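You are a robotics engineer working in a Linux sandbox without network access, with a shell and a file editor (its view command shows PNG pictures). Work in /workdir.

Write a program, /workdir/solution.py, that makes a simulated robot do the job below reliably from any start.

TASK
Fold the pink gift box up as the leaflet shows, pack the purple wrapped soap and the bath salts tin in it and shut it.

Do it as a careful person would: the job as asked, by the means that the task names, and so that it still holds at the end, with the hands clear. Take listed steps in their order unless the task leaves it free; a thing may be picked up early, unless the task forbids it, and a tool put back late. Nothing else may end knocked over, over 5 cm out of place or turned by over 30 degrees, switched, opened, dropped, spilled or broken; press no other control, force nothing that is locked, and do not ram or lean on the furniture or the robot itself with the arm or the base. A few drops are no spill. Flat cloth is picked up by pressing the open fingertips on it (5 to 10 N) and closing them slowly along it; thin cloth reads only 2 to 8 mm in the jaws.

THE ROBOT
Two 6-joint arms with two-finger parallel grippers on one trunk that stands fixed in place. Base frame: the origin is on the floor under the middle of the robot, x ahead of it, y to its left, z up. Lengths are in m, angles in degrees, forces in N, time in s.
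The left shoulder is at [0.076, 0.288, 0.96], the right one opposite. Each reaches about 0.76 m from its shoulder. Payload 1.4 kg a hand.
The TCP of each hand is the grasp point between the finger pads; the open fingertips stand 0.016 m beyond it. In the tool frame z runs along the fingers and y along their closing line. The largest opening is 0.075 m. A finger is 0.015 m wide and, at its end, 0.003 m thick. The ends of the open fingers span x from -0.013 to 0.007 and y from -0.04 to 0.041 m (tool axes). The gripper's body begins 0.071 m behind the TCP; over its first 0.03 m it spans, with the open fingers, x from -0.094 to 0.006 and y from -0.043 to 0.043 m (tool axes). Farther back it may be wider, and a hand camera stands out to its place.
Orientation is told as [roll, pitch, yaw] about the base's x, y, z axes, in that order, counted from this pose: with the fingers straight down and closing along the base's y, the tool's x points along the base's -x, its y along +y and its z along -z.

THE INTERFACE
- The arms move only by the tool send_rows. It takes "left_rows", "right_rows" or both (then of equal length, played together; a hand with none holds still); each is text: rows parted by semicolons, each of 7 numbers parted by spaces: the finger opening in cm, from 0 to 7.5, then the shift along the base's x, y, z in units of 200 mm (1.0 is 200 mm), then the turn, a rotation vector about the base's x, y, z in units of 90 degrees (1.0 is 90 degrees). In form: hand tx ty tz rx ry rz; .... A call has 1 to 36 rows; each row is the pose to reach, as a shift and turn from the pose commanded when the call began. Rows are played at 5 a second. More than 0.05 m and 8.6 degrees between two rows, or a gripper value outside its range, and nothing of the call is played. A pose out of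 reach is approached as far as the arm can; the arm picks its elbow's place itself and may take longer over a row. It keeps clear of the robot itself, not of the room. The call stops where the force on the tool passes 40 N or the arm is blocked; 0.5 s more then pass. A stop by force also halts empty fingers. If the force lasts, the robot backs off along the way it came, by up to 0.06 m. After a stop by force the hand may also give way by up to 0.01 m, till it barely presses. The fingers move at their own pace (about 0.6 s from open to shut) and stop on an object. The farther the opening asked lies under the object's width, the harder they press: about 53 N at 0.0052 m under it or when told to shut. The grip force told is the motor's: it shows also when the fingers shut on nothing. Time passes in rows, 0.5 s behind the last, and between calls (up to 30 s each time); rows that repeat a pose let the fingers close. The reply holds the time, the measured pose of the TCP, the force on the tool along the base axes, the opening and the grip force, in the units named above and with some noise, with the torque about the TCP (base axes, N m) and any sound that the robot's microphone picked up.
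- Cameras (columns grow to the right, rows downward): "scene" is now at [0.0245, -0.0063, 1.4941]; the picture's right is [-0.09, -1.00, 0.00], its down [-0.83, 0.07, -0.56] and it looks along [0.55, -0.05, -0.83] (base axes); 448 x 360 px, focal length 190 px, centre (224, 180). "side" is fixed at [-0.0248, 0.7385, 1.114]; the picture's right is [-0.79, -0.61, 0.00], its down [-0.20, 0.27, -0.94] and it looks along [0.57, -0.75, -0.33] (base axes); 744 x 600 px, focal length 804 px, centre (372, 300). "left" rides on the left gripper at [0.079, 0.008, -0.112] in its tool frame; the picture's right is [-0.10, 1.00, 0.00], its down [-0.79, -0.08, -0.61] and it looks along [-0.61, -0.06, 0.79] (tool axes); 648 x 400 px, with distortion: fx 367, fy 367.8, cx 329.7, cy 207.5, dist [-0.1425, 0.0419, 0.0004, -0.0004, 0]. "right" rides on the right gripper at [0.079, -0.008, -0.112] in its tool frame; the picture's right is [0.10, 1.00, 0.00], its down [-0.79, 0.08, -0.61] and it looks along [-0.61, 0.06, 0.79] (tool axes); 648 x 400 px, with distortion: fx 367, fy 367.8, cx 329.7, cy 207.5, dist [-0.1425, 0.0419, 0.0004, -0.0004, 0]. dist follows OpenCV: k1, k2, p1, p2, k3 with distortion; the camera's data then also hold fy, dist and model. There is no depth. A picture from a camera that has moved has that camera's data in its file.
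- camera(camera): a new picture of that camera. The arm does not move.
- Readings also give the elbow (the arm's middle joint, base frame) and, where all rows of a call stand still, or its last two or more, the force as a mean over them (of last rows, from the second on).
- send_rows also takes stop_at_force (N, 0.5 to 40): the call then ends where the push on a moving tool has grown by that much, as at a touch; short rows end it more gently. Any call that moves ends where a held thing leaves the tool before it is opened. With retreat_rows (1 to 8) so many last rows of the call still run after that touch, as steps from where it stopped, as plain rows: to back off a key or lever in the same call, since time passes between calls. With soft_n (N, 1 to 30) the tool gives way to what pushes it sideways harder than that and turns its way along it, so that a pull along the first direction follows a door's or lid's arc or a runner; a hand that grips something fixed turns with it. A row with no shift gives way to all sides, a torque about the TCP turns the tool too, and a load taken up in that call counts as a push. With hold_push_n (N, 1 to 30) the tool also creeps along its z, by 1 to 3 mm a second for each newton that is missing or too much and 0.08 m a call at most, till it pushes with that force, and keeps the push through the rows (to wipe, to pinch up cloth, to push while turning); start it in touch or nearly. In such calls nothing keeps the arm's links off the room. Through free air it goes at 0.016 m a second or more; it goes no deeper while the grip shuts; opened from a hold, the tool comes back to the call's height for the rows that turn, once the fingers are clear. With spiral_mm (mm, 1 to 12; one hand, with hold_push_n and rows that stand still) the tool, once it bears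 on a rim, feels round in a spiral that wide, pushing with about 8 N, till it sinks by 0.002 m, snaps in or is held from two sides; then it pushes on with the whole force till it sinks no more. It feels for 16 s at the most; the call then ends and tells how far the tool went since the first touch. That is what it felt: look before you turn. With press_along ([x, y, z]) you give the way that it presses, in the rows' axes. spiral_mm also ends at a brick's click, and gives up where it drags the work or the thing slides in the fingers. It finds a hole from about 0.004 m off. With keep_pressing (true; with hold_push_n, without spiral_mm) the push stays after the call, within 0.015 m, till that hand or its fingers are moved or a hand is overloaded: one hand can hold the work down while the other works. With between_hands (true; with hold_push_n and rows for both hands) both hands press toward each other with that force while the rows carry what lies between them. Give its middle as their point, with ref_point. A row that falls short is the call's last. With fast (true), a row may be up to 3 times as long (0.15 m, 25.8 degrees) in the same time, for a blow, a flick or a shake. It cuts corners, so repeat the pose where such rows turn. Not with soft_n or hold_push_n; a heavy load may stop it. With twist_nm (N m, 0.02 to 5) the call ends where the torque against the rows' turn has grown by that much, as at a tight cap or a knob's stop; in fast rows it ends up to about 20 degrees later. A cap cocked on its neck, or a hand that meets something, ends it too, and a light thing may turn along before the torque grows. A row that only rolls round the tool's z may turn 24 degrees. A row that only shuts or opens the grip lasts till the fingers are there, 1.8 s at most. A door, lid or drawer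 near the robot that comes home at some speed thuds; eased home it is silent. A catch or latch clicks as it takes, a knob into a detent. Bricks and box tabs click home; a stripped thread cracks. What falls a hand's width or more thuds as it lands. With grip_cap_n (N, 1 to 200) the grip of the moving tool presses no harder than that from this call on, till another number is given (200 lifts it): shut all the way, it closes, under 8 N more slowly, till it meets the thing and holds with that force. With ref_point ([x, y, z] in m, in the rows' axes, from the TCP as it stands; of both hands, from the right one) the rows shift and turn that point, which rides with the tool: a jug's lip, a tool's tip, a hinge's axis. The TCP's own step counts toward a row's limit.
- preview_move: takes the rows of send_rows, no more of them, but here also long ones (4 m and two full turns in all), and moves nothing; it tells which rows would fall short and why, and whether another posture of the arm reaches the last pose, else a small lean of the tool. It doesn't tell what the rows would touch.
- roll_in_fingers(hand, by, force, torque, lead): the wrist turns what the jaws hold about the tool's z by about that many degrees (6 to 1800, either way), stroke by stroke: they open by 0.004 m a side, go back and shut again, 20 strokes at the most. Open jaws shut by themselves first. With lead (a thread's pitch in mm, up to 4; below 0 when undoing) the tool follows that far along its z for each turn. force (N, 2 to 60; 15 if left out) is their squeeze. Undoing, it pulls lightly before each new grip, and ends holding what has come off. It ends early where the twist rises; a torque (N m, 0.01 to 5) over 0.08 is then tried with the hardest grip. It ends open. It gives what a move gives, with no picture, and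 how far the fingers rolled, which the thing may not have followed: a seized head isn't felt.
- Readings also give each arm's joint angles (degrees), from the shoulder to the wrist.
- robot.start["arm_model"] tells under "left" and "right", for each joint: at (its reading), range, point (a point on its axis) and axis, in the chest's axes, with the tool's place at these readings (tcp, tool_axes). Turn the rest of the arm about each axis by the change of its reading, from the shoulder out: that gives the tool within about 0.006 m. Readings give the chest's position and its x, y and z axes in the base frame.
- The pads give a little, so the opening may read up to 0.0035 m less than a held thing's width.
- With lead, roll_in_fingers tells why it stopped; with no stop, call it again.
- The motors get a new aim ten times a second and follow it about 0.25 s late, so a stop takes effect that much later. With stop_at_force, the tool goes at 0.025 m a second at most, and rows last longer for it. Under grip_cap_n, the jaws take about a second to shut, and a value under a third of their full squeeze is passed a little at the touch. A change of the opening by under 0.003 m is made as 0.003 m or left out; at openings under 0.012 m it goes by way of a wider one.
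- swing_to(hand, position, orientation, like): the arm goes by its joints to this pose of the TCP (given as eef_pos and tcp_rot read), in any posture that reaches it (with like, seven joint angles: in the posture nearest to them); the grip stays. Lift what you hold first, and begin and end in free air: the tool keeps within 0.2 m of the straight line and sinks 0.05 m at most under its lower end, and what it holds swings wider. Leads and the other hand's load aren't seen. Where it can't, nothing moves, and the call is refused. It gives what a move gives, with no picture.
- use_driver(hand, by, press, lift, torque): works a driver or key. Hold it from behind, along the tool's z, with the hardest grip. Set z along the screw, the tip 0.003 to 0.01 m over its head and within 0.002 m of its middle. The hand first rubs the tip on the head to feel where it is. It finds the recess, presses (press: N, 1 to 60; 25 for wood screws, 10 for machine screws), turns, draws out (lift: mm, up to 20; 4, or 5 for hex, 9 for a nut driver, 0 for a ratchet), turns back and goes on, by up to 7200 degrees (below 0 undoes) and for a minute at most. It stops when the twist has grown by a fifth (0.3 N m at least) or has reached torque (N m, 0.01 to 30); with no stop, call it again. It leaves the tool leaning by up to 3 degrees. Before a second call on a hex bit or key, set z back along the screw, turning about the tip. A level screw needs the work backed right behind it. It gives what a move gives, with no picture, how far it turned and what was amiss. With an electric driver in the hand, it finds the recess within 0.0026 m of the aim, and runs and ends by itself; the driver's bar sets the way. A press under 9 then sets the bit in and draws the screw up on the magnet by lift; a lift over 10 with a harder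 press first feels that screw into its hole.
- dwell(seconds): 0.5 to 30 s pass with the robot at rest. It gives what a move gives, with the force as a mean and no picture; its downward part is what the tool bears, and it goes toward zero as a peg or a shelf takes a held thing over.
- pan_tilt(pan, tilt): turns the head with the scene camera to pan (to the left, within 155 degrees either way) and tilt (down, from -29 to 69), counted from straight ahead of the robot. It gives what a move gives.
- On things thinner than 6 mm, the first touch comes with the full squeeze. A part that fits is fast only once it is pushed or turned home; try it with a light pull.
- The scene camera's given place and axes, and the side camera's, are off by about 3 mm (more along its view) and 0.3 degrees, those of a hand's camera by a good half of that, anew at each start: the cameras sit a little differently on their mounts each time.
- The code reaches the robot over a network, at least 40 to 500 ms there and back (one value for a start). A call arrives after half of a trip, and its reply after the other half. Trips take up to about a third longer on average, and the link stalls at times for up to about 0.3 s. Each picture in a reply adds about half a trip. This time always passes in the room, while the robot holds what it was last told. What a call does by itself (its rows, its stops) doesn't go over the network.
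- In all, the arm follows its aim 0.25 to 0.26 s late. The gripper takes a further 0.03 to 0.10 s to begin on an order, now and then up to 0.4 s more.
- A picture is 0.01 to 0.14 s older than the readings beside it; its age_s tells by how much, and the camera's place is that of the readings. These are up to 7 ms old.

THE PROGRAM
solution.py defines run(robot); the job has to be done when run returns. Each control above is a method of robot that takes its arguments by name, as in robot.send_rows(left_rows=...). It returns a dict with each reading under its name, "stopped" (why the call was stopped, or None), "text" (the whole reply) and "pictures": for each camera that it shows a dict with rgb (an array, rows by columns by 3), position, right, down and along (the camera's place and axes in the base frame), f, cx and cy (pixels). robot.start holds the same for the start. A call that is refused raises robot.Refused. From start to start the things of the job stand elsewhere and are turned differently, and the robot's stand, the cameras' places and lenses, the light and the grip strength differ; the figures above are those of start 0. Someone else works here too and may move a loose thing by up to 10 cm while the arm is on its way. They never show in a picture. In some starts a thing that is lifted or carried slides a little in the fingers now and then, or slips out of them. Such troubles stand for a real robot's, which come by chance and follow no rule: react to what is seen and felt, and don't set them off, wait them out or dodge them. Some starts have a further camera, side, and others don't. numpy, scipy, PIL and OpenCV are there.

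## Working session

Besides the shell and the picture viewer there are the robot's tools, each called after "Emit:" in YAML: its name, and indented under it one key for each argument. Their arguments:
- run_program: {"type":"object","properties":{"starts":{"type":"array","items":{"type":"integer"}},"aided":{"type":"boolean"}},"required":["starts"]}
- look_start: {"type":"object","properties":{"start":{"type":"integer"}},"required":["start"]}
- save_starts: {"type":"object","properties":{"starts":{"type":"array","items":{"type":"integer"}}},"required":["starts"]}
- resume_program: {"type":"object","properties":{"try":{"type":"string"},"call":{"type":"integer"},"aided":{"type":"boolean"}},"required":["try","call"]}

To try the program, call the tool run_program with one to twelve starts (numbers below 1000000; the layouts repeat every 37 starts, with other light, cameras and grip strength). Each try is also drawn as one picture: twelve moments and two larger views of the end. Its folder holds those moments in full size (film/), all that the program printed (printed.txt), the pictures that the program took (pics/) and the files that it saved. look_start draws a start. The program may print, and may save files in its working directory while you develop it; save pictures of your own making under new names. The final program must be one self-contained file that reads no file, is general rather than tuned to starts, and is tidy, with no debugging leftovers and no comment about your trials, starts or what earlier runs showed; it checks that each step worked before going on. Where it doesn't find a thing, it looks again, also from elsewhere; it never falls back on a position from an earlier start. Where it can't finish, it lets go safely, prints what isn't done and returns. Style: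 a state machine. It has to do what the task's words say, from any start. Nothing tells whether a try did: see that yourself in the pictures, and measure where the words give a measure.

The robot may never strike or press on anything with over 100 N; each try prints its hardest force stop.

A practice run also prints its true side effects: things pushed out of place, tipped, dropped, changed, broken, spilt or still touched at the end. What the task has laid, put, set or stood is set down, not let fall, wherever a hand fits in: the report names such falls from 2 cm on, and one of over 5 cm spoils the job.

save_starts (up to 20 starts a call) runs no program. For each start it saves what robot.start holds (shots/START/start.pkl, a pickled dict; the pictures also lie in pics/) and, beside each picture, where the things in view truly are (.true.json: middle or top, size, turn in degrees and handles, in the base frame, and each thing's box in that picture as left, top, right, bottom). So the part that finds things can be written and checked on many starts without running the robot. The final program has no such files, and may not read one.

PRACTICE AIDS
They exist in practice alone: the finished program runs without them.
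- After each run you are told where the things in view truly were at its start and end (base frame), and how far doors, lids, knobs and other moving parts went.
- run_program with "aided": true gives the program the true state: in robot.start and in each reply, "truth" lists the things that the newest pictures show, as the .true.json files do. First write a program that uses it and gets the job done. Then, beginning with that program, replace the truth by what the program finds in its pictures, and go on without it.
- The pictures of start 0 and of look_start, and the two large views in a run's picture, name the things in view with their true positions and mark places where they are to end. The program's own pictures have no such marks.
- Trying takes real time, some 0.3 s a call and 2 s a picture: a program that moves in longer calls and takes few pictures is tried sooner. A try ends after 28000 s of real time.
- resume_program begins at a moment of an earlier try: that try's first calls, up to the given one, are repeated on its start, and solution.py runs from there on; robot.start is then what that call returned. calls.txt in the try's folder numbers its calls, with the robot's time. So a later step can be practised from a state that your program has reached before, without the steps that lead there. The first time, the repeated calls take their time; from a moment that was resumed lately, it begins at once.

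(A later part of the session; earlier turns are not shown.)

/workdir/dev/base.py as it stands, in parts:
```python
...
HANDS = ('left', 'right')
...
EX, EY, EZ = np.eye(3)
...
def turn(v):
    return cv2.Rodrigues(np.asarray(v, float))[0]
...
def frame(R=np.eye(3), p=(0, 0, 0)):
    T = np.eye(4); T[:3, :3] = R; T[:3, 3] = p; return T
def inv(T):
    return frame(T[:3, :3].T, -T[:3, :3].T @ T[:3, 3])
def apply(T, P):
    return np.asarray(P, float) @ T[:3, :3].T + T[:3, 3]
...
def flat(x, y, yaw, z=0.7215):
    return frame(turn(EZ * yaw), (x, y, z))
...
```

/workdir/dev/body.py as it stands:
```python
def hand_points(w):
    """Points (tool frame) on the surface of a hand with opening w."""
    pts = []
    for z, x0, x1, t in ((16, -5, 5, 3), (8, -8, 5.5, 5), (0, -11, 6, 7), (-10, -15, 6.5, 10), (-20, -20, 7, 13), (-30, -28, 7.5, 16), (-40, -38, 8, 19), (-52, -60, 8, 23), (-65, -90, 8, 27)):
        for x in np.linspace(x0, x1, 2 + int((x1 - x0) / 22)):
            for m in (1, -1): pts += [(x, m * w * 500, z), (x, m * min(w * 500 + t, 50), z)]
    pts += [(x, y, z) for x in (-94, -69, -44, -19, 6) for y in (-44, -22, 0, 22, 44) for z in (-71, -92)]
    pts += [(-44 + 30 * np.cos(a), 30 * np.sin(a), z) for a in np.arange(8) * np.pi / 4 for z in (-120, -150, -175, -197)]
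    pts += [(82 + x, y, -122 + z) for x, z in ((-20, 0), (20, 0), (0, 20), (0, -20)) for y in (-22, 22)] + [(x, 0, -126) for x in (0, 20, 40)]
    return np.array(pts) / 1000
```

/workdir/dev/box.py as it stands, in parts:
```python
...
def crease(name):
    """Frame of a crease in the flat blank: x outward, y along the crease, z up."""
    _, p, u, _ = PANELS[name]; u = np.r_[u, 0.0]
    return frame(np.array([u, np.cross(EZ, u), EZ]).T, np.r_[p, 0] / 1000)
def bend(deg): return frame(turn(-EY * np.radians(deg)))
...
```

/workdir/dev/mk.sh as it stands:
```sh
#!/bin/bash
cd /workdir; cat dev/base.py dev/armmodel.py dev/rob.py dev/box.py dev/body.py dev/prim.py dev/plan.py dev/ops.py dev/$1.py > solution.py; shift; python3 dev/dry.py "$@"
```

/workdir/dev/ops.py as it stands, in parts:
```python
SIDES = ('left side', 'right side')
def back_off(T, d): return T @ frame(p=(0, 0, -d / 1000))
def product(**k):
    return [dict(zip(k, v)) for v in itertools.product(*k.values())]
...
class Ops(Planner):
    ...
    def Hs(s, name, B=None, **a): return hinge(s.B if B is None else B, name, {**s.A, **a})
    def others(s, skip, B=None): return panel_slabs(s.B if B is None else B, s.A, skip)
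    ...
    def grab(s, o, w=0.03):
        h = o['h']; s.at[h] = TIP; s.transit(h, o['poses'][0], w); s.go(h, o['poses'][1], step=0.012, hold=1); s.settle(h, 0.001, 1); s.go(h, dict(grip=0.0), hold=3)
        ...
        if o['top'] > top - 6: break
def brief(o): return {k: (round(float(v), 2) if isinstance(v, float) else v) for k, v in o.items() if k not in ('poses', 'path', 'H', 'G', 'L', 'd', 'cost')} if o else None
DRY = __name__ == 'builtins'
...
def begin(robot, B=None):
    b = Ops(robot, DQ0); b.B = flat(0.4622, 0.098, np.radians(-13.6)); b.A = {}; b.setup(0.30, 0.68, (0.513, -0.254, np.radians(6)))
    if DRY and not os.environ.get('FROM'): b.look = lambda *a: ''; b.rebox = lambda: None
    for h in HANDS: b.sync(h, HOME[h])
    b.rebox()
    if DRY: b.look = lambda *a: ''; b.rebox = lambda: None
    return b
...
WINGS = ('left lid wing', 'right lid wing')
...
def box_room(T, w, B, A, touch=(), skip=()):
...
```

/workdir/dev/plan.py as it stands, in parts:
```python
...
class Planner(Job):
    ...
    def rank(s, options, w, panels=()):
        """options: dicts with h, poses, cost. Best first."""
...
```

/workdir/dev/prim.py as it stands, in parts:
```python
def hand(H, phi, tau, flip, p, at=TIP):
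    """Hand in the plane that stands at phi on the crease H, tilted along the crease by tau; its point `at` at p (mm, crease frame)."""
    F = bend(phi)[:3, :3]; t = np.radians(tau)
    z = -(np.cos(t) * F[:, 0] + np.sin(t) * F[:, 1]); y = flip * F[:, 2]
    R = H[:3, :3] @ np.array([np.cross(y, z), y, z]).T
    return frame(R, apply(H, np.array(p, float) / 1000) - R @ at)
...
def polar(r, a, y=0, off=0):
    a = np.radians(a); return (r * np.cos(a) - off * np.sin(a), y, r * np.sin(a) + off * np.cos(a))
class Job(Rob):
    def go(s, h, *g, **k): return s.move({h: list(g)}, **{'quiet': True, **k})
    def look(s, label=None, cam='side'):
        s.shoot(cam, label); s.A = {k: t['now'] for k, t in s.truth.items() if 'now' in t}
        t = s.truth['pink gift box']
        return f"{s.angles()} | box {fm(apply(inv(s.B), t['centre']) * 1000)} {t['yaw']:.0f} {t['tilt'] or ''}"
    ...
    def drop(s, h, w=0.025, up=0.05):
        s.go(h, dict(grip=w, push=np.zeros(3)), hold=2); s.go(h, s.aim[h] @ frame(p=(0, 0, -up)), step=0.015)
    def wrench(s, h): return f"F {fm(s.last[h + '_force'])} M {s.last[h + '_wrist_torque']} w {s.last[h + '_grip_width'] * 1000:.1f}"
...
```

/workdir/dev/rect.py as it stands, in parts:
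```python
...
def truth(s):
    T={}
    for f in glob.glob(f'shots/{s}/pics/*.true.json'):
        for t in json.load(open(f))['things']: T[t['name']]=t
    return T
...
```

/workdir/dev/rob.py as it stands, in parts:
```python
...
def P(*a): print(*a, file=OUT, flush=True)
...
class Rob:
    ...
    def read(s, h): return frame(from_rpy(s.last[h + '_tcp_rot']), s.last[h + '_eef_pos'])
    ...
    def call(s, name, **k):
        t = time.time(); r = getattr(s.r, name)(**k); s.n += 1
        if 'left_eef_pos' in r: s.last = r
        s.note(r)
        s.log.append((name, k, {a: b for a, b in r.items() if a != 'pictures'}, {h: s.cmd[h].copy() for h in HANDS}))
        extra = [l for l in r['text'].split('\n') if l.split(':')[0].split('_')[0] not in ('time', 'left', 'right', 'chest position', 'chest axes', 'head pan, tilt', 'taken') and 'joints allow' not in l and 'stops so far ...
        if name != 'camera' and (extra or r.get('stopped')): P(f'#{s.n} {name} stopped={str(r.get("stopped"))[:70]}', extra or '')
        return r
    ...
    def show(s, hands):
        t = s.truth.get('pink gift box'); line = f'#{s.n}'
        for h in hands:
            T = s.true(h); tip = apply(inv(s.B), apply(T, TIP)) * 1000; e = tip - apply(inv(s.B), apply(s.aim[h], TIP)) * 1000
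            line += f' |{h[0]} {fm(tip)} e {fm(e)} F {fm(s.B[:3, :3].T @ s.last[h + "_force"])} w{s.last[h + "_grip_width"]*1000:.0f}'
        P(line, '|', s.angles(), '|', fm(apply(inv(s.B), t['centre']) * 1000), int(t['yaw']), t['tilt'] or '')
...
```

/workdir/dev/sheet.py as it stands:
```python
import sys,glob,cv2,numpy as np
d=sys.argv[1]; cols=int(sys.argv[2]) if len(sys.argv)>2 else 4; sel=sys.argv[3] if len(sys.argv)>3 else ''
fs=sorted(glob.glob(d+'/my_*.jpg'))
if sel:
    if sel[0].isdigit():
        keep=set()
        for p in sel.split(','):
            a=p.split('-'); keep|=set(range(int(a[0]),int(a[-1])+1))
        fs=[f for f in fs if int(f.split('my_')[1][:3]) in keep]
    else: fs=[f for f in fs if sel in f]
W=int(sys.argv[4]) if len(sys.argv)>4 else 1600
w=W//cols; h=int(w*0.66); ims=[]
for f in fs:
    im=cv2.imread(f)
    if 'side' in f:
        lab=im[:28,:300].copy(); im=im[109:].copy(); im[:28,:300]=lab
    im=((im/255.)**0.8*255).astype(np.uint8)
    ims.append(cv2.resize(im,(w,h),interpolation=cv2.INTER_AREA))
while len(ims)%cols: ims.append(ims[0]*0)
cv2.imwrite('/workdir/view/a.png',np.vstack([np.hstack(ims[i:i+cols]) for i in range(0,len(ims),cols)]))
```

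View /workdir/start0/pics/000_side.png

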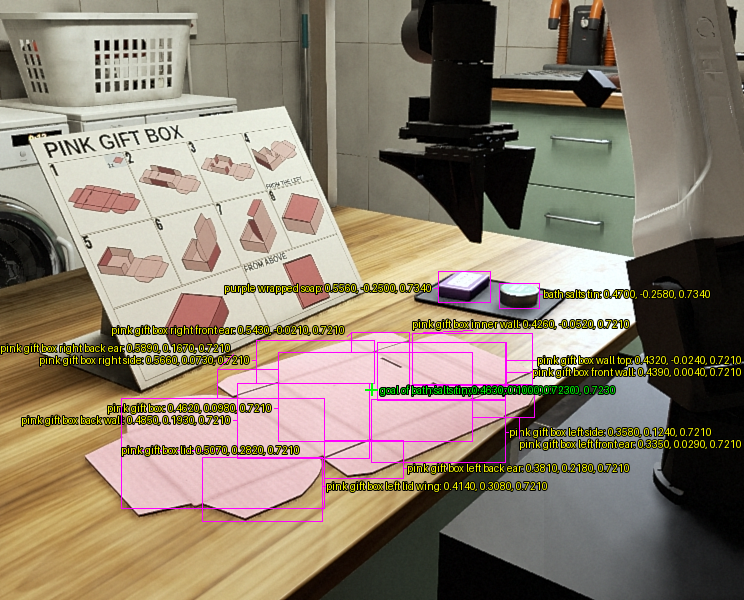

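View /workdir/runs/045_start0/film.png

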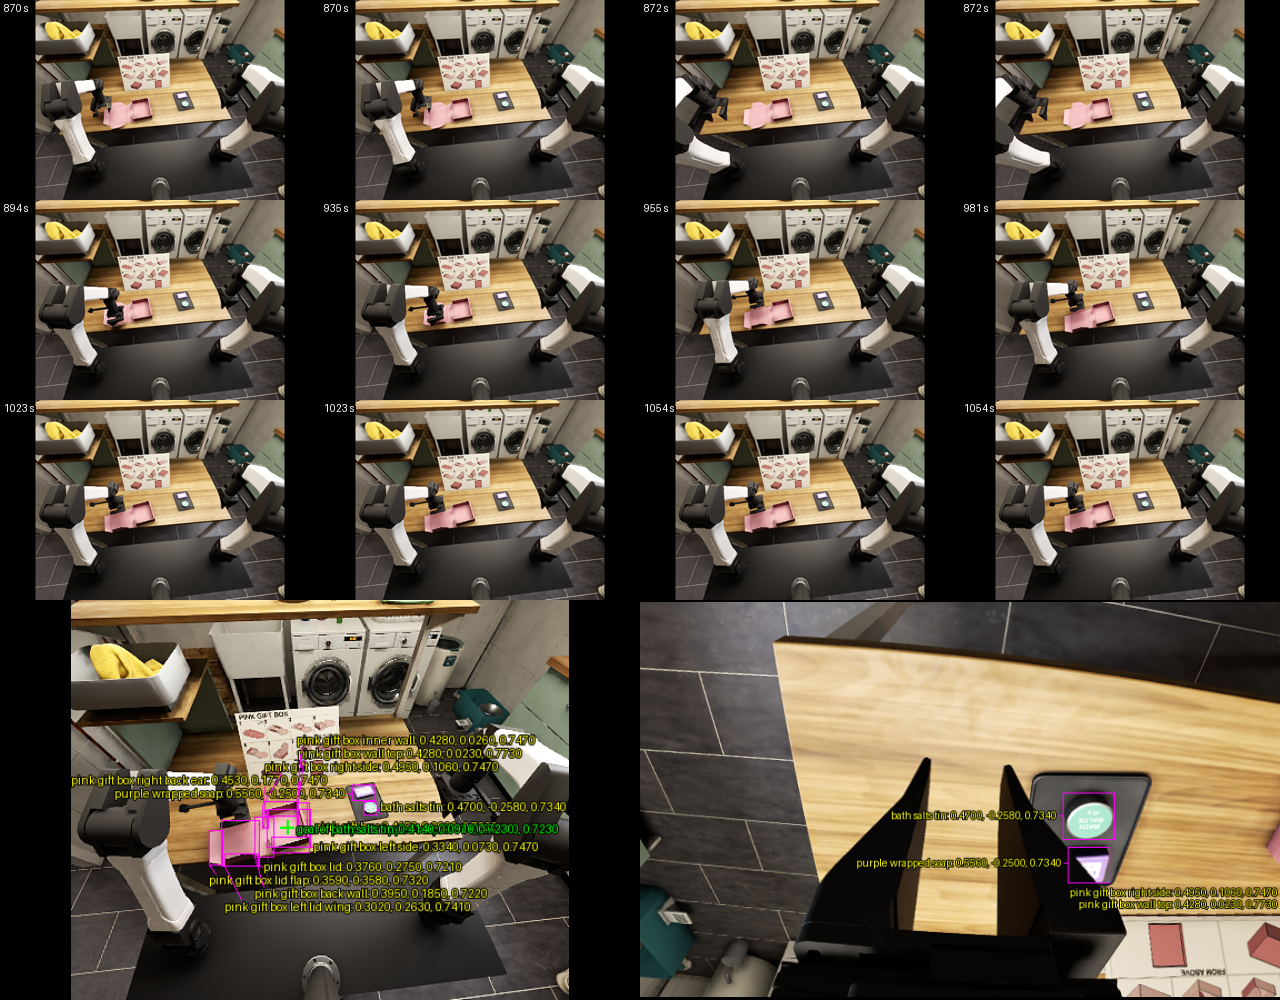

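View /workdir/view/leaflet0.png

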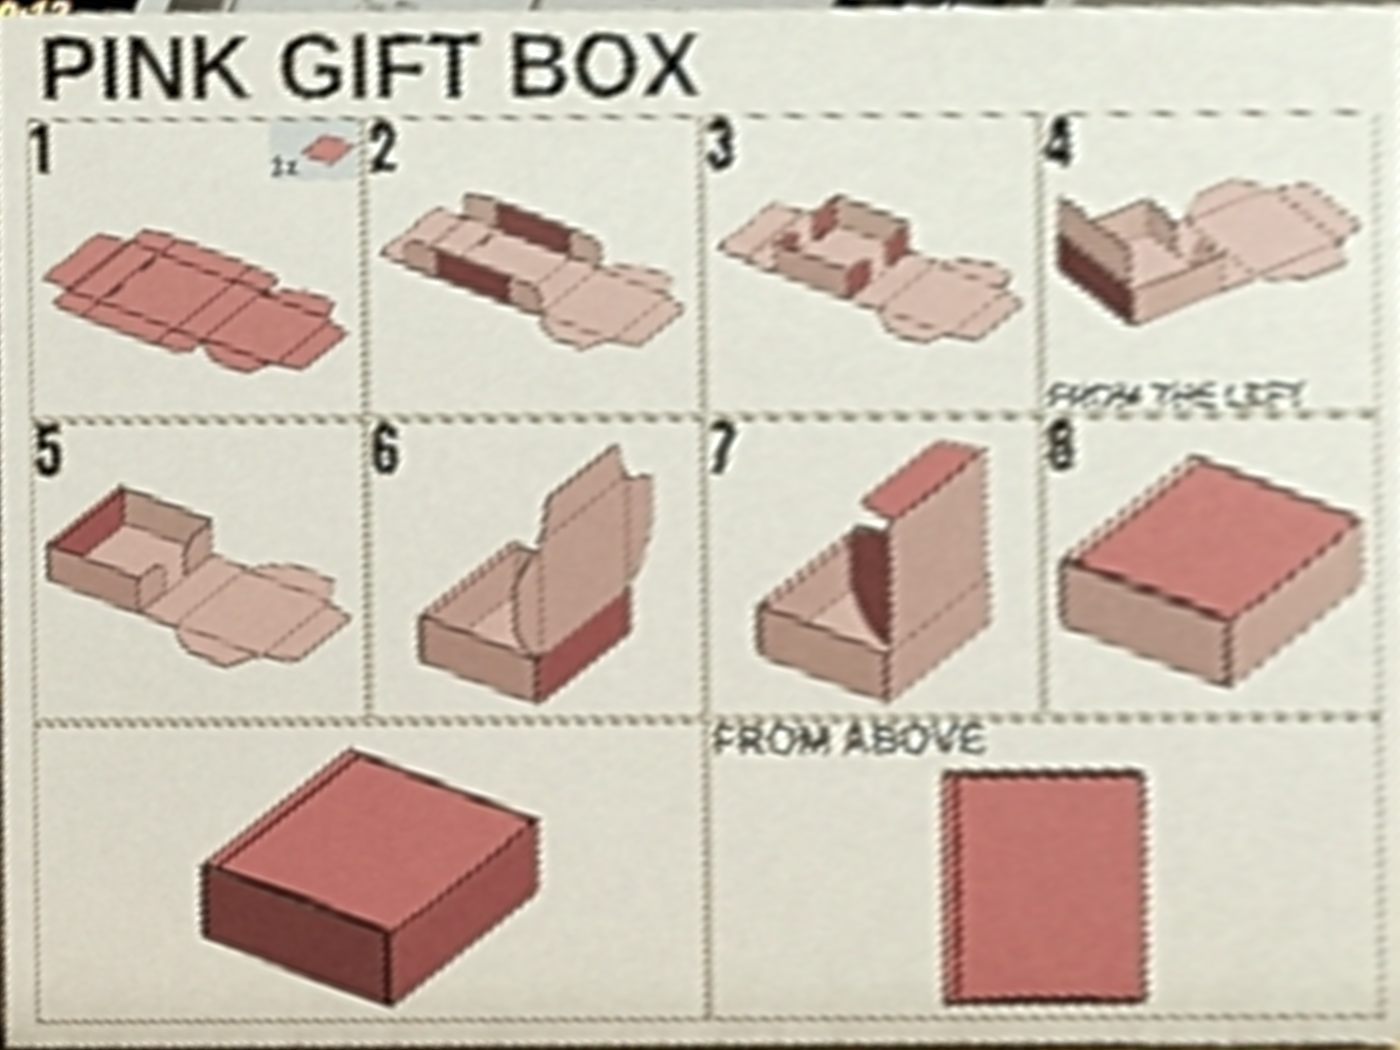

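```bash
cd /workdir; cat >> dev/ops.py <<'EOF'
def tips_back(b, B=None, top=92):
    B = b.B if B is None else B; K = b.Hs('back wall', B); opts = product(name=SIDES, h=HANDS, flip=(1, -1), lean=(25, 35, 45, 55), y=(-30, -10, 10))
    for o in opts:
        H = b.Hs(o['name'], B); back = np.sign(H[:3, 1] @ B[:3, 1]); T = hand(H, 90, -o['lean'] * back, o['flip'], polar(32, 90, o['y'] * back))
        o.update(K=K, poses=[back_off(T, 45), T, *[K @ bend(-a) @ inv(K) @ T for a in np.linspace(0, top, 5)[1:]]], cost=abs(o['lean'] - 45) / 200 + (o['y'] + 30) / 200)
    return b.rank(opts, 0.02, b.others(SIDES, B))
EOF
sed -i "s/'H', 'G', 'L', 'd', 'cost')/'H', 'G', 'L', 'd', 'cost', 'K')/" dev/ops.py
cat > dev/e35.py <<'EOF'
def work(robot):
    b = begin(robot)
    os_ = tips_back(b)
    for o in os_[:5]: P('==', brief(o))
    o = os_[0]; assert o['room'] > 0; h, K, T = o['h'], o['K'], o['poses'][1]
    b.grab(o, 0.025); P('held', b.look('held'))
    at = lambda a: K @ bend(-a) @ inv(K) @ T
    for a0, a1 in ((0, 30), (30, 60), (60, 80), (80, 92)):
        b.go(h, *[dict(T=at(a), push=-6 * EZ + b.B[:3, 1] * 2 * a / 90) for a in np.linspace(a0, a1, 7)[1:]], hold=1, astep=4); b.show([h]); P(a1, b.look(str(a1)), b.wrench(h))
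    b.call('dwell', seconds=15); P('held', b.look('held'))
    b.go(h, *[dict(T=at(a), push=-3 * EZ) for a in np.linspace(92, 55, 7)[1:]], hold=1, astep=4); P(b.look('55'))
    b.drop(h); P('free', b.look('free')); b.call('dwell', seconds=5); P(b.look('later'), b.truth['pink gift box'])
EOF
FROM=045_start0:578 dev/mk.sh e35
```

```text
== {'name': 'left side', 'h': 'left', 'flip': 1, 'lean': 25, 'y': -10, 'room': 0.51, 'score': 0.33}
== {'name': 'left side', 'h': 'left', 'flip': 1, 'lean': 25, 'y': -30, 'room': -0.02, 'score': -0.12}
== {'name': 'left side', 'h': 'left', 'flip': 1, 'lean': 25, 'y': 10, 'room': -0.09, 'score': -0.39}
== {'name': 'left side', 'h': 'left', 'flip': 1, 'lean': 35, 'y': 10, 'room': -0.84, 'score': -1.14}
== {'name': 'right side', 'h': 'left', 'flip': 1, 'lean': 25, 'y': 10, 'room': -1.3, 'score': -1.66}
rows 100
```

Emit:
resume_program:
  try: "045_start0"
  call: 578
  aided: true

```text
start 0: the program ran to its end; ended at 1107 s after 26 calls; force stops 0; side effects: none; picture: runs/046_start0/film.png
truly, at the start (base frame, m): pink gift box middle [0.462, 0.098, 0.721], turned -14.0 degrees; purple wrapped soap middle [0.556, -0.25, 0.734], turned -80.0 degrees; pink gift box inside top [0.463, 0.1, 0.723], turned -14.0 degrees; bath salts tin middle [0.47, -0.258, 0.734], turned -84.0 degrees; pink gift box left side middle [0.358, 0.124, 0.721], turned to -0.0 degrees (shut 90.0, open 0.0); pink gift box left front ear middle [0.335, 0.029, 0.721], turned to -0.0 degrees (shut 90.0, open 0.0); pink gift box front wall middle [0.439, 0.004, 0.721], turned to -0.0 degrees (shut 90.0, open 0.0); pink gift box left back ear middle [0.381, 0.218, 0.721], turned to 0.0 degrees (shut 90.0, open 0.0); pink gift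 box wall top middle [0.432, -0.024, 0.721], turned to -0.0 degrees (shut 90.0, open 0.0); pink gift box inner wall middle [0.426, -0.052, 0.721], turned to -0.0 degrees (shut 90.0, open 0.0); pink gift box back wall middle [0.485, 0.193, 0.721], turned to -0.0 degrees (shut 90.0, open 0.0); pink gift box right side middle [0.566, 0.073, 0.721], turned to -0.0 degrees (shut 90.0, open 0.0); pink gift box right front ear middle [0.543, -0.021, 0.721], turned to -0.0 degrees (shut 90.0, open 0.0); pink gift box left lid wing middle [0.414, 0.308, 0.721], turned to 0.0 degrees (shut 90.0, open 0.0); pink gift box lid middle [0.507, 0.282, 0.721], turned to 0.0 degrees (shut 90.0, open 0.0); pink gift box right back ear middle [0.589, 0.167, 0.721], turned to 0.0 degrees (shut 90.0, open 0.0)
truly, at the end (base frame, m): pink gift box middle [0.388, 0.175, 0.721], turned 12.0 degrees; purple wrapped soap middle [0.556, -0.25, 0.734], turned -80.0 degrees; pink gift box inside top [0.387, 0.177, 0.723], turned 12.0 degrees; bath salts tin middle [0.47, -0.258, 0.734], turned -84.0 degrees; pink gift box left side middle [0.308, 0.159, 0.747], turned to 89.9 degrees (shut 90.0, open 0.0); pink gift box wall top middle [0.402, 0.108, 0.773], turned to 87.5 degrees (shut 90.0, open 0.0); pink gift box left back ear middle [0.321, 0.236, 0.747], turned to 80.8 degrees (shut 90.0, open 0.0); pink gift box inner wall middle [0.401, 0.112, 0.748], turned to 91.7 degrees (shut 90.0, open 0.0); pink gift box front wall middle [0.402, 0.105, 0.747], turned to 89.4 degrees (shut 90.0, open 0.0); pink gift box right front ear middle [0.453, 0.119, 0.748], turned to 89.6 degrees (shut 90.0, open 0.0); pink gift box right back ear middle [0.426, 0.259, 0.747], turned to 77.4 degrees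 (shut 90.0, open 0.0); pink gift box back wall middle [0.368, 0.27, 0.722], turned to 1.6 degrees (shut 90.0, open 0.0); pink gift box right side middle [0.468, 0.192, 0.747], turned to 89.0 degrees (shut 90.0, open 0.0); pink gift box left lid wing middle [0.276, 0.347, 0.748], turned to 95.6 degrees (shut 90.0, open 0.0); pink gift box lid middle [0.35, 0.36, 0.728], turned to 3.0 degrees (shut 90.0, open 0.0); pink gift box right lid wing middle [0.425, 0.377, 0.748], turned to 88.4 degrees (shut 90.0, open 0.0)
truly, parts that move: pink gift box left side turns from 90 (shut) to 0 (open) degrees: -0 at the start, -0 to 89.9 on the way, 89.9 at the end; pink gift box left front ear turns from 90 (shut) to 0 (open) degrees: -0 at the start, -0 to -0 on the way, -0 at the end; pink gift box front wall turns from 90 (shut) to 0 (open) degrees: -0 at the start, -0 to 89.5 on the way, 89.4 at the end; pink gift box left back ear turns from 90 (shut) to 0 (open) degrees: 0 at the start, 0 to 80.8 on the way, 80.8 at the end; pink gift box wall top turns from 90 (shut) to 0 (open) degrees: -0 at the start, -0 to 90.4 on the way, 87.5 at the end; pink gift box inner wall turns from 90 (shut) to 0 (open) degrees: -0 at the start, -0 to 91.7 on the way, 91.7 at the end; pink gift box back wall turns from 90 (shut) to 0 (open) degrees: -0 at the start, -0.1 to 15.7 on the way, 1.6 at the end; pink gift box right side turns from 90 (shut) to 0 (open) degrees: -0 at the start, -0 to 89.3 on the way, 89 at the end
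```

```bash
cd /workdir; d=$(ls -d runs/* | tail -1); echo $d; cat $d/out.txt | cut -c1-260; python3 dev/sheet.py $d 3
```

```text
runs/046_start0
#1 |l -235,274,207 e -2,-1,-5 F 1,0,-1 w74 | fw=89 iw=89 lbe=80 llw=96 ls=89 lf=31 rbe=71 rlw=89 rs=89 wt=90 | -44,-19,0 12 
#2 |r -36,-541,212 e 0,0,0 F -1,0,0 w30 | fw=89 iw=89 lbe=80 llw=96 ls=89 lf=31 rbe=71 rlw=89 rs=89 wt=90 | -44,-19,0 12 
box [ 0.4146  0.0898 11.6635] fw=89 iw=89 lbe=80 llw=96 ls=89 lf=31 rbe=71 rlw=89 rs=89 wt=90
== {'name': 'left side', 'h': 'left', 'flip': 1, 'lean': 25, 'y': -10, 'room': 0.51, 'score': 0.33}
== {'name': 'left side', 'h': 'left', 'flip': 1, 'lean': 25, 'y': -30, 'room': -0.02, 'score': -0.12}
== {'name': 'left side', 'h': 'left', 'flip': 1, 'lean': 25, 'y': 10, 'room': -0.09, 'score': -0.39}
== {'name': 'left side', 'h': 'left', 'flip': 1, 'lean': 35, 'y': 10, 'room': -0.84, 'score': -1.14}
== {'name': 'right side', 'h': 'left', 'flip': 1, 'lean': 25, 'y': 10, 'room': -1.3, 'score': -1.66}
held fw=89 iw=89 lbe=80 llw=96 ls=90 lf=31 rbe=71 rfe=90 rlw=88 rs=89 wt=90 | box 1,-2,0 11 
#10 |l -83,22,68 e -1,5,-1 F 1,-4,5 w2 | bw=11 fw=89 iw=89 lbe=80 llw=96 ls=90 lid=10 lf=31 rbe=72 rfe=90 rlw=88 rs=89 wt=90 | 0,17,34 11 21
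30 bw=11 fw=89 iw=89 lbe=80 llw=96 ls=90 lid=10 lf=31 rbe=72 rfe=90 rlw=88 rs=89 wt=90 | box 0,17,34 11 21 F 1,-4,5 M [0.61, 0.1, -0.01] w 2.0
#12 |l -85,66,84 e -3,8,-3 F 1,-4,6 w2 | bw=13 fw=89 iw=91 lbe=80 llw=96 ls=90 lid=18 lf=31 rbe=73 rfe=90 rlw=88 rs=89 wt=88 | -2,60,53 12 31
60 bw=13 fw=89 iw=91 lbe=80 llw=96 ls=90 lid=18 lf=31 rbe=74 rfe=90 rlw=88 rs=89 wt=88 | box -2,60,53 12 31 F 2,-4,6 M [0.61, 0.14, 0.01] w 2.0
#14 |l -81,95,78 e 1,7,-8 F 0,-2,7 w2 | bw=14 fw=89 iw=92 lbe=80 llw=96 ls=90 lid=15 lf=31 rbe=74 rfe=90 rlw=88 rs=89 wt=88 | 4,95,47 12 29
80 bw=14 fw=89 iw=92 lbe=80 llw=96 ls=90 lid=15 lf=31 rbe=75 rfe=90 rlw=88 rs=89 wt=88 | box 4,95,47 12 29 F 1,-2,7 M [0.6, 0.1, -0.02] w 2.0
#16 |l -79,113,70 e 2,7,-10 F -2,-4,6 w2 | bw=15 fw=89 iw=92 lbe=80 llw=96 ls=90 lid=9 lf=31 rbe=76 rfe=90 rlw=88 rs=89 wt=88 | 5,120,38 12 24
92 bw=15 fw=89 iw=92 lbe=80 llw=96 ls=90 lid=9 lf=31 rbe=76 rfe=90 rlw=88 rs=89 wt=88 | box 5,120,38 12 24 F -1,-4,6 M [0.42, 0.03, 0.0] w 2.0
held bw=16 fw=89 iw=92 lbe=81 llw=96 ls=90 lid=8 lf=31 rbe=77 rfe=90 rlw=88 rs=89 wt=88 | box 5,122,36 12 24
fw=89 iw=92 lbe=81 llw=96 ls=90 lid=4 lf=31 rbe=77 rfe=90 rlw=88 rs=89 wt=88 | box -8,88,51 12 12
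free fw=89 iw=92 lbe=81 llw=96 ls=90 lid=3 lf=31 rbe=77 rfe=90 rlw=88 rs=89 wt=88 | box -9,89,-1 12 
fw=89 iw=92 lbe=81 llw=96 ls=90 lid=3 lf=31 rbe=77 rfe=90 rlw=88 rs=89 wt=88 | box -9,89,-1 12  {'name': 'pink gift box', 'centre': [0.388, 0.175, 0.721], 'size': [0.163, 0.143, 0.003], 'yaw': 12.0, 'tilt': 0, 'foot_top_z': [0.72, 0.723]}
```

View /workdir/view/a.png

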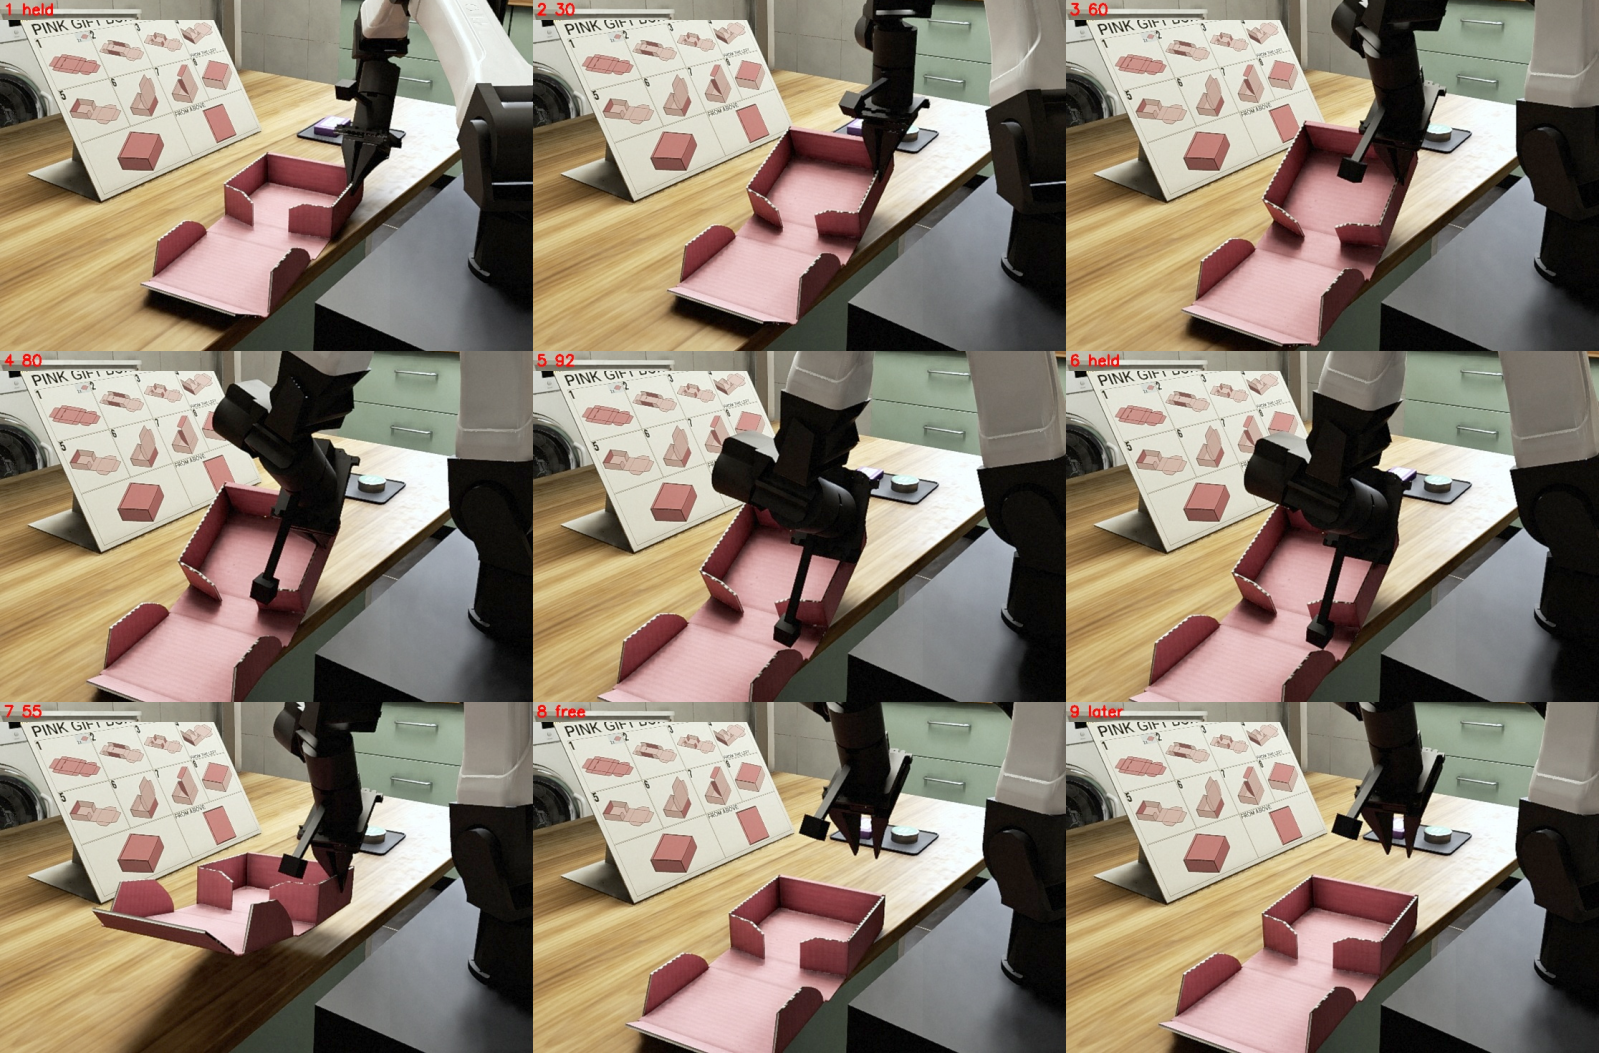

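```bash
cd /workdir; cat >> dev/ops.py <<'EOF'
def rolled(B, a, slide):
    K = B @ crease('back wall'); return frame(p=-B[:3, 1] * slide * np.sin(np.radians(a))) @ K @ bend(-a) @ inv(K) @ B
def roll_backs(b, B=None, top=90):
    B = b.B if B is None else B; opts = product(h=HANDS, flip=(1, -1), tau=(-45, -30, -15, 0, 15, 30, 45), slide=(0, 0.08, 0.16))
    for o in opts:
        G = inv(B) @ hand(b.Hs('front wall', B), 90, o['tau'], o['flip'], (-3.3, 0, 18)); T = B @ G
        o.update(G=G, poses=[back_off(T, 45), *[rolled(B, a, o['slide']) @ G for a in np.linspace(0, top, 5)]], cost=abs(o['tau']) / 150 + o['slide'])
    return b.rank(opts, 0.02)
EOF
cat > dev/e36.py <<'EOF'
def work(robot):
    b = begin(robot)
    for yaw in (-30, 0, 30, 60):
        for x in (0.36, 0.42, 0.48):
            P('==', yaw, x, *[(lambda o: f"| {o['room']:5.2f} {o['h'][0]} {o['flip']:2} {o['tau']:3} {o['slide']:.2f}")(roll_backs(b, flat(x, y, np.radians(yaw)))[0]) for y in (-0.1, 0, 0.1, 0.2, 0.3)])
EOF
FROM=045_start0:578 dev/mk.sh e36
```

```text
== -30 0.36 |  0.80 l  1 -15 0.16 | -0.30 l  1 -15 0.16 | -1.50 l  1 -45 0.00 | -1.68 l  1 -45 0.08 | -1.29 l  1 -45 0.16
== -30 0.42 |  0.77 l  1 -30 0.08 |  0.00 l  1 -30 0.16 | -0.77 l  1 -30 0.16 | -1.93 l  1 -45 0.16 | -2.18 l  1 -45 0.16
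== -30 0.48 |  0.74 l  1 -45 0.00 |  0.52 l  1 -30 0.16 | -0.25 l  1 -45 0.08 | -0.72 l  1 -45 0.16 | -3.60 l -1 -15 0.16
== 0 0.36 | -0.31 l -1   0 0.16 | -0.33 l  1   0 0.16 | -1.20 l  1   0 0.16 | -1.26 l  1 -30 0.00 | -1.44 l  1 -30 0.08
== 0 0.42 |  0.35 l  1 -30 0.16 | -0.14 l  1 -15 0.16 | -0.53 l  1   0 0.16 | -1.15 l  1 -15 0.16 | -1.70 l  1 -30 0.16
== 0 0.48 | -0.01 l  1 -45 0.16 |  0.54 l  1 -15 0.16 |  0.27 l  1 -15 0.16 | -0.55 l  1 -15 0.16 | -0.54 l  1 -30 0.16
== 30 0.36 | -0.93 r  1 -45 0.08 | -0.67 l  1  15 0.16 | -0.59 l  1  30 0.16 | -0.87 l  1   0 0.00 | -0.95 l  1 -15 0.00
== 30 0.42 | -0.30 r  1 -45 0.08 |  0.42 l -1 -45 0.16 | -0.25 l  1  15 0.16 | -0.71 l  1  15 0.16 | -0.92 l  1   0 0.16
== 30 0.48 |  0.12 r  1 -30 0.16 |  0.88 r  1 -45 0.16 |  0.14 r  1 -45 0.16 | -0.12 l  1   0 0.16 | -0.52 l  1   0 0.16
== 60 0.36 |  0.57 l  1  45 0.16 | -0.33 l -1 -15 0.16 | -0.15 l -1 -45 0.16 | -0.35 l  1  45 0.00 | -0.71 l  1  15 0.00
== 60 0.42 | -0.36 r  1   0 0.16 |  0.31 r  1 -15 0.16 |  0.83 r  1 -30 0.16 |  0.50 r  1 -45 0.16 | -1.04 l  1  30 0.16
== 60 0.48 |  0.49 r  1 -15 0.16 |  0.91 r  1 -15 0.16 |  1.85 r  1 -30 0.16 |  1.60 r  1 -45 0.16 | -0.06 l  1  15 0.16
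rows 0
```

```bash
cd /workdir; python3 - <<'EOF'
s=open('dev/ops.py').read()
i=s.index('def tips_back'); j=s.index('def rolled')
s=s[:i]+'''def tips_back(b, B=None, y=46, r=28):
    B = b.B if B is None else B; opts = product(name=SIDES, h=HANDS, flip=(1, -1), first=(-20, -10, 0), last=(35, 45))
    for o in opts:
        H = b.Hs(o['name'], B); back = np.sign(H[:3, 1] @ B[:3, 1]); T = hand(H, 90, o['first'] * back, o['flip'], polar(r, 90, y * back)); p = apply(inv(B) @ T, (0, 0, 0.006))
        def at(a, T=T, p=p, o=o):
            R = turn(-B[:3, 0] * np.radians(min(1, a / 40) * (o['last'] - o['first']))) @ T[:3, :3]
            return frame(R, apply(rolled(B, a, 0), p) - R @ (0, 0, 0.006))
        o.update(path=at, poses=[back_off(T, 45), *map(at, (0, 20, 40, 65, 90))], cost=(o['first'] + 20) / 200)
        o['clear'] = min(box_room(at(a)[None], 0.004, rolled(B, a, 0), {**b.A, 'back wall': a, 'left back ear': 85, 'right back ear': 85}, skip=(o['name'], o['name'].split()[0] + ' back ear') + WINGS)[0] for a in (0, 40, 90))
        o['cost'] += max(0, 1 - o['clear'])
    return b.rank(opts, 0.02)
'''+s[j:]
open('dev/ops.py','w').write(s)
EOF
cat > dev/e35.py <<'EOF'
def work(robot):
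    b = begin(robot)
    os_ = tips_back(b)
    for o in os_[:8]: P('==', brief(o))
    o = os_[0]; assert o['room'] > 0; h, at = o['h'], o['path']
    b.grab(o, 0.02); P('held', b.look('held'))
    for a0, a1, down, back in ((0, 20, 4, 2), (20, 40, 7, 3), (40, 60, 12, 3), (60, 75, 15, 2), (75, 90, 18, 0)):
        b.go(h, *[dict(T=at(a), push=-down * EZ + b.B[:3, 1] * back) for a in np.linspace(a0, a1, 5)[1:]], hold=1, astep=4); b.show([h]); P(a1, b.look(str(a1)), b.wrench(h))
    b.call('dwell', seconds=15); P('held', b.look('held'))
    b.go(h, *[dict(T=at(a), push=-3 * EZ) for a in np.linspace(90, 55, 7)[1:]], hold=1, astep=4); P(b.look('55'))
    b.drop(h, 0.02); P('free', b.look('free')); b.call('dwell', seconds=5); P(b.look('later'), b.truth['pink gift box'])
EOF
FROM=045_start0:578 dev/mk.sh e35
```

```text
== {'name': 'right side', 'h': 'left', 'flip': 1, 'first': 0, 'last': 45, 'clear': 0.05, 'room': 0.4, 'score': -0.63}
== {'name': 'right side', 'h': 'left', 'flip': 1, 'first': -10, 'last': 45, 'clear': 0.23, 'room': -0.1, 'score': -0.93}
== {'name': 'right side', 'h': 'left', 'flip': 1, 'first': 0, 'last': 35, 'clear': -0.58, 'room': 0.4, 'score': -1.26}
== {'name': 'right side', 'h': 'left', 'flip': 1, 'first': -20, 'last': 45, 'clear': 0.43, 'room': -0.66, 'score': -1.26}
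== {'name': 'right side', 'h': 'left', 'flip': 1, 'first': -10, 'last': 35, 'clear': -0.39, 'room': -0.1, 'score': -1.55}
== {'name': 'right side', 'h': 'left', 'flip': 1, 'first': -20, 'last': 35, 'clear': -0.17, 'room': -0.66, 'score': -1.86}
== {'name': 'right side', 'h': 'left', 'flip': -1, 'first': -10, 'last': 35, 'clear': -3.25, 'room': 1.91, 'score': -3.21}
== {'name': 'left side', 'h': 'left', 'flip': 1, 'first': -10, 'last': 35, 'clear': -3.25, 'room': 1.05, 'score': -3.25}
rows 86
```

Emit:
resume_program:
  try: "045_start0"
  call: 578
  aided: true

```text
start 0: the program ran to its end; ended at 1106 s after 28 calls; force stops 0; side effects: none; picture: runs/047_start0/film.png
truly, at the start (base frame, m): pink gift box middle [0.462, 0.098, 0.721], turned -14.0 degrees; purple wrapped soap middle [0.556, -0.25, 0.734], turned -80.0 degrees; pink gift box inside top [0.463, 0.1, 0.723], turned -14.0 degrees; bath salts tin middle [0.47, -0.258, 0.734], turned -84.0 degrees; pink gift box left side middle [0.358, 0.124, 0.721], turned to -0.0 degrees (shut 90.0, open 0.0); pink gift box left front ear middle [0.335, 0.029, 0.721], turned to -0.0 degrees (shut 90.0, open 0.0); pink gift box front wall middle [0.439, 0.004, 0.721], turned to -0.0 degrees (shut 90.0, open 0.0); pink gift box left back ear middle [0.381, 0.218, 0.721], turned to 0.0 degrees (shut 90.0, open 0.0); pink gift box wall top middle [0.432, -0.024, 0.721], turned to -0.0 degrees (shut 90.0, open 0.0); pink gift box inner wall middle [0.426, -0.052, 0.721], turned to -0.0 degrees (shut 90.0, open 0.0); pink gift box back wall middle [0.485, 0.193, 0.721], turned to -0.0 degrees (shut 90.0, open 0.0); pink gift box right side middle [0.566, 0.073, 0.721], turned to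 -0.0 degrees (shut 90.0, open 0.0); pink gift box right front ear middle [0.543, -0.021, 0.721], turned to -0.0 degrees (shut 90.0, open 0.0); pink gift box left lid wing middle [0.414, 0.308, 0.721], turned to 0.0 degrees (shut 90.0, open 0.0); pink gift box lid middle [0.507, 0.282, 0.721], turned to 0.0 degrees (shut 90.0, open 0.0); pink gift box right back ear middle [0.589, 0.167, 0.721], turned to 0.0 degrees (shut 90.0, open 0.0)
truly, at the end (base frame, m): pink gift box middle [0.425, 0.118, 0.722], turned 18.0 degrees; purple wrapped soap middle [0.556, -0.25, 0.734], turned -80.0 degrees; pink gift box inside top [0.425, 0.119, 0.724], turned 18.0 degrees; bath salts tin middle [0.47, -0.258, 0.734], turned -84.0 degrees; pink gift box right back ear middle [0.457, 0.221, 0.749], turned to 43.7 degrees (shut 90.0, open 0.0); pink gift box right side middle [0.503, 0.143, 0.748], turned to 89.2 degrees (shut 90.0, open 0.0); pink gift box right lid wing middle [0.444, 0.322, 0.751], turned to 79.6 degrees (shut 90.0, open 0.0); pink gift box back wall middle [0.395, 0.21, 0.722], turned to -1.9 degrees (shut 90.0, open 0.0); pink gift box lid middle [0.367, 0.297, 0.732], turned to 10.5 degrees (shut 90.0, open 0.0); pink gift box left back ear middle [0.352, 0.17, 0.749], turned to 80.1 degrees (shut 90.0, open 0.0); pink gift box right front ear middle [0.496, 0.069, 0.747], turned to 89.6 degrees (shut 90.0, open 0.0); pink gift box wall top middle [0.446, 0.052, 0.773], turned to 90.3 degrees (shut 90.0, open 0.0); pink gift box inner wall middle [0.445, 0.056, 0.747], turned to 88.9 degrees (shut 90.0, open 0.0); pink gift box left lid wing middle [0.296, 0.274, 0.751], turned to 95.6 degrees (shut 90.0, open 0.0); pink gift box front wall middle [0.447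, 0.049, 0.747], turned to 89.4 degrees (shut 90.0, open 0.0); pink gift box left side middle [0.347, 0.092, 0.748], turned to 89.2 degrees (shut 90.0, open 0.0)
truly, parts that move: pink gift box left side turns from 90 (shut) to 0 (open) degrees: -0 at the start, -0 to 89.2 on the way, 89.2 at the end; pink gift box left front ear turns from 90 (shut) to 0 (open) degrees: -0 at the start, -0 to -0 on the way, -0 at the end; pink gift box front wall turns from 90 (shut) to 0 (open) degrees: -0 at the start, -0 to 89.4 on the way, 89.4 at the end; pink gift box left back ear turns from 90 (shut) to 0 (open) degrees: 0 at the start, 0 to 80.2 on the way, 80.1 at the end; pink gift box wall top turns from 90 (shut) to 0 (open) degrees: -0 at the start, -0 to 90.3 on the way, 90.3 at the end; pink gift box inner wall turns from 90 (shut) to 0 (open) degrees: -0 at the start, -0 to 88.9 on the way, 88.9 at the end; pink gift box back wall turns from 90 (shut) to 0 (open) degrees: -0 at the start, -3.9 to 2.9 on the way, -1.9 at the end; pink gift box right side turns from 90 (shut) to 0 (open) degrees: -0 at the start, -0 to 89.6 on the way, 89.2 at the end
```

```bash
cd /workdir; d=$(ls -d runs/* | tail -1); echo $d; grep -v '^==' $d/out.txt | tail -n +4 | cut -c1-220; python3 dev/sheet.py $d 3
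```

```text
runs/047_start0
held fw=89 iw=89 lbe=80 llw=96 ls=89 lf=31 rbe=21 rfe=90 rlw=88 rs=90 wt=90 | box -1,0,0 11 
#10 |l 83,63,48 e 1,6,13 F 0,0,14 w2 | bw=3 fw=89 iw=89 lbe=80 llw=96 ls=89 lid=16 lf=31 rbe=21 rfe=90 rlw=88 rs=89 wt=90 | -1,10,37 12 19
20 bw=3 fw=89 iw=89 lbe=80 llw=96 ls=89 lid=16 lf=31 rbe=21 rfe=90 rlw=88 rs=89 wt=90 | box -1,10,37 12 19 F 0,0,14 M [1.1, 0.49, 0.06] w 2.3
#12 |l 87,83,67 e 5,14,28 F -4,7,27 w3 | fw=89 iw=89 lbe=80 llw=96 ls=89 lid=38 lf=31 rbe=22 rfe=90 rlw=88 rs=89 wt=90 | 8,28,82 14 40
40 fw=89 iw=89 lbe=80 llw=96 ls=89 lid=38 lf=31 rbe=22 rfe=90 rlw=88 rs=89 wt=90 | box 8,28,82 14 40 F -5,6,27 M [1.51, 1.0, 0.02] w 2.6
#14 |l 88,87,66 e 6,3,32 F -3,2,28 w3 | bw=3 fw=89 iw=89 lbe=80 llw=96 ls=89 lid=40 lf=31 rbe=23 rfe=90 rlw=88 rs=89 wt=90 | 9,32,87 14 43
60 bw=3 fw=89 iw=89 lbe=80 llw=96 ls=89 lid=40 lf=31 rbe=23 rfe=90 rlw=88 rs=89 wt=90 | box 8,32,87 14 43 F -3,1,28 M [1.14, 0.84, 0.19] w 2.6
#16 |l 86,91,62 e 5,-3,35 F -4,1,32 w3 | bw=3 fw=89 iw=89 lbe=80 llw=96 ls=89 lid=41 lf=31 rbe=23 rfe=90 rlw=88 rs=89 wt=90 | 6,35,88 12 44
75 bw=3 fw=89 iw=89 lbe=80 llw=96 ls=89 lid=41 lf=31 rbe=23 rfe=90 rlw=88 rs=89 wt=90 | box 6,35,88 12 44 F -4,0,32 M [1.14, 0.88, 0.18] w 2.6
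#18 |l 86,94,62 e 5,-9,43 F -4,1,36 w3 | bw=3 fw=89 iw=89 lbe=80 llw=96 ls=89 lid=43 lf=31 rbe=23 rfe=90 rlw=88 rs=89 wt=90 | 6,38,91 12 46
90 bw=3 fw=89 iw=89 lbe=80 llw=96 ls=89 lid=43 lf=31 rbe=23 rfe=90 rlw=88 rs=89 wt=90 | box 6,38,91 12 46 F -4,0,36 M [1.19, 0.96, 0.12] w 2.6
held bw=3 fw=89 iw=89 lbe=80 llw=96 ls=89 lid=43 lf=31 rbe=24 rfe=90 rlw=88 rs=89 wt=90 | box 6,39,91 12 46
bw=3 fw=89 iw=89 lbe=80 llw=96 ls=89 lid=41 lf=31 rbe=24 rfe=90 rlw=88 rs=89 wt=90 | box 6,28,86 11 44
free fw=89 iw=89 lbe=80 llw=96 ls=89 lid=10 lf=31 rbe=44 rfe=90 rlw=80 rs=89 wt=90 | box 16,26,0 18 
fw=89 iw=89 lbe=80 llw=96 ls=89 lid=10 lf=31 rbe=44 rfe=90 rlw=80 rs=89 wt=90 | box 16,26,0 18  {'name': 'pink gift box', 'centre': [0.425, 0.118, 0.722], 'size': [0.163, 0.143, 0.003], 'yaw': 18.0, 'tilt': 0, 'foot_top_
```

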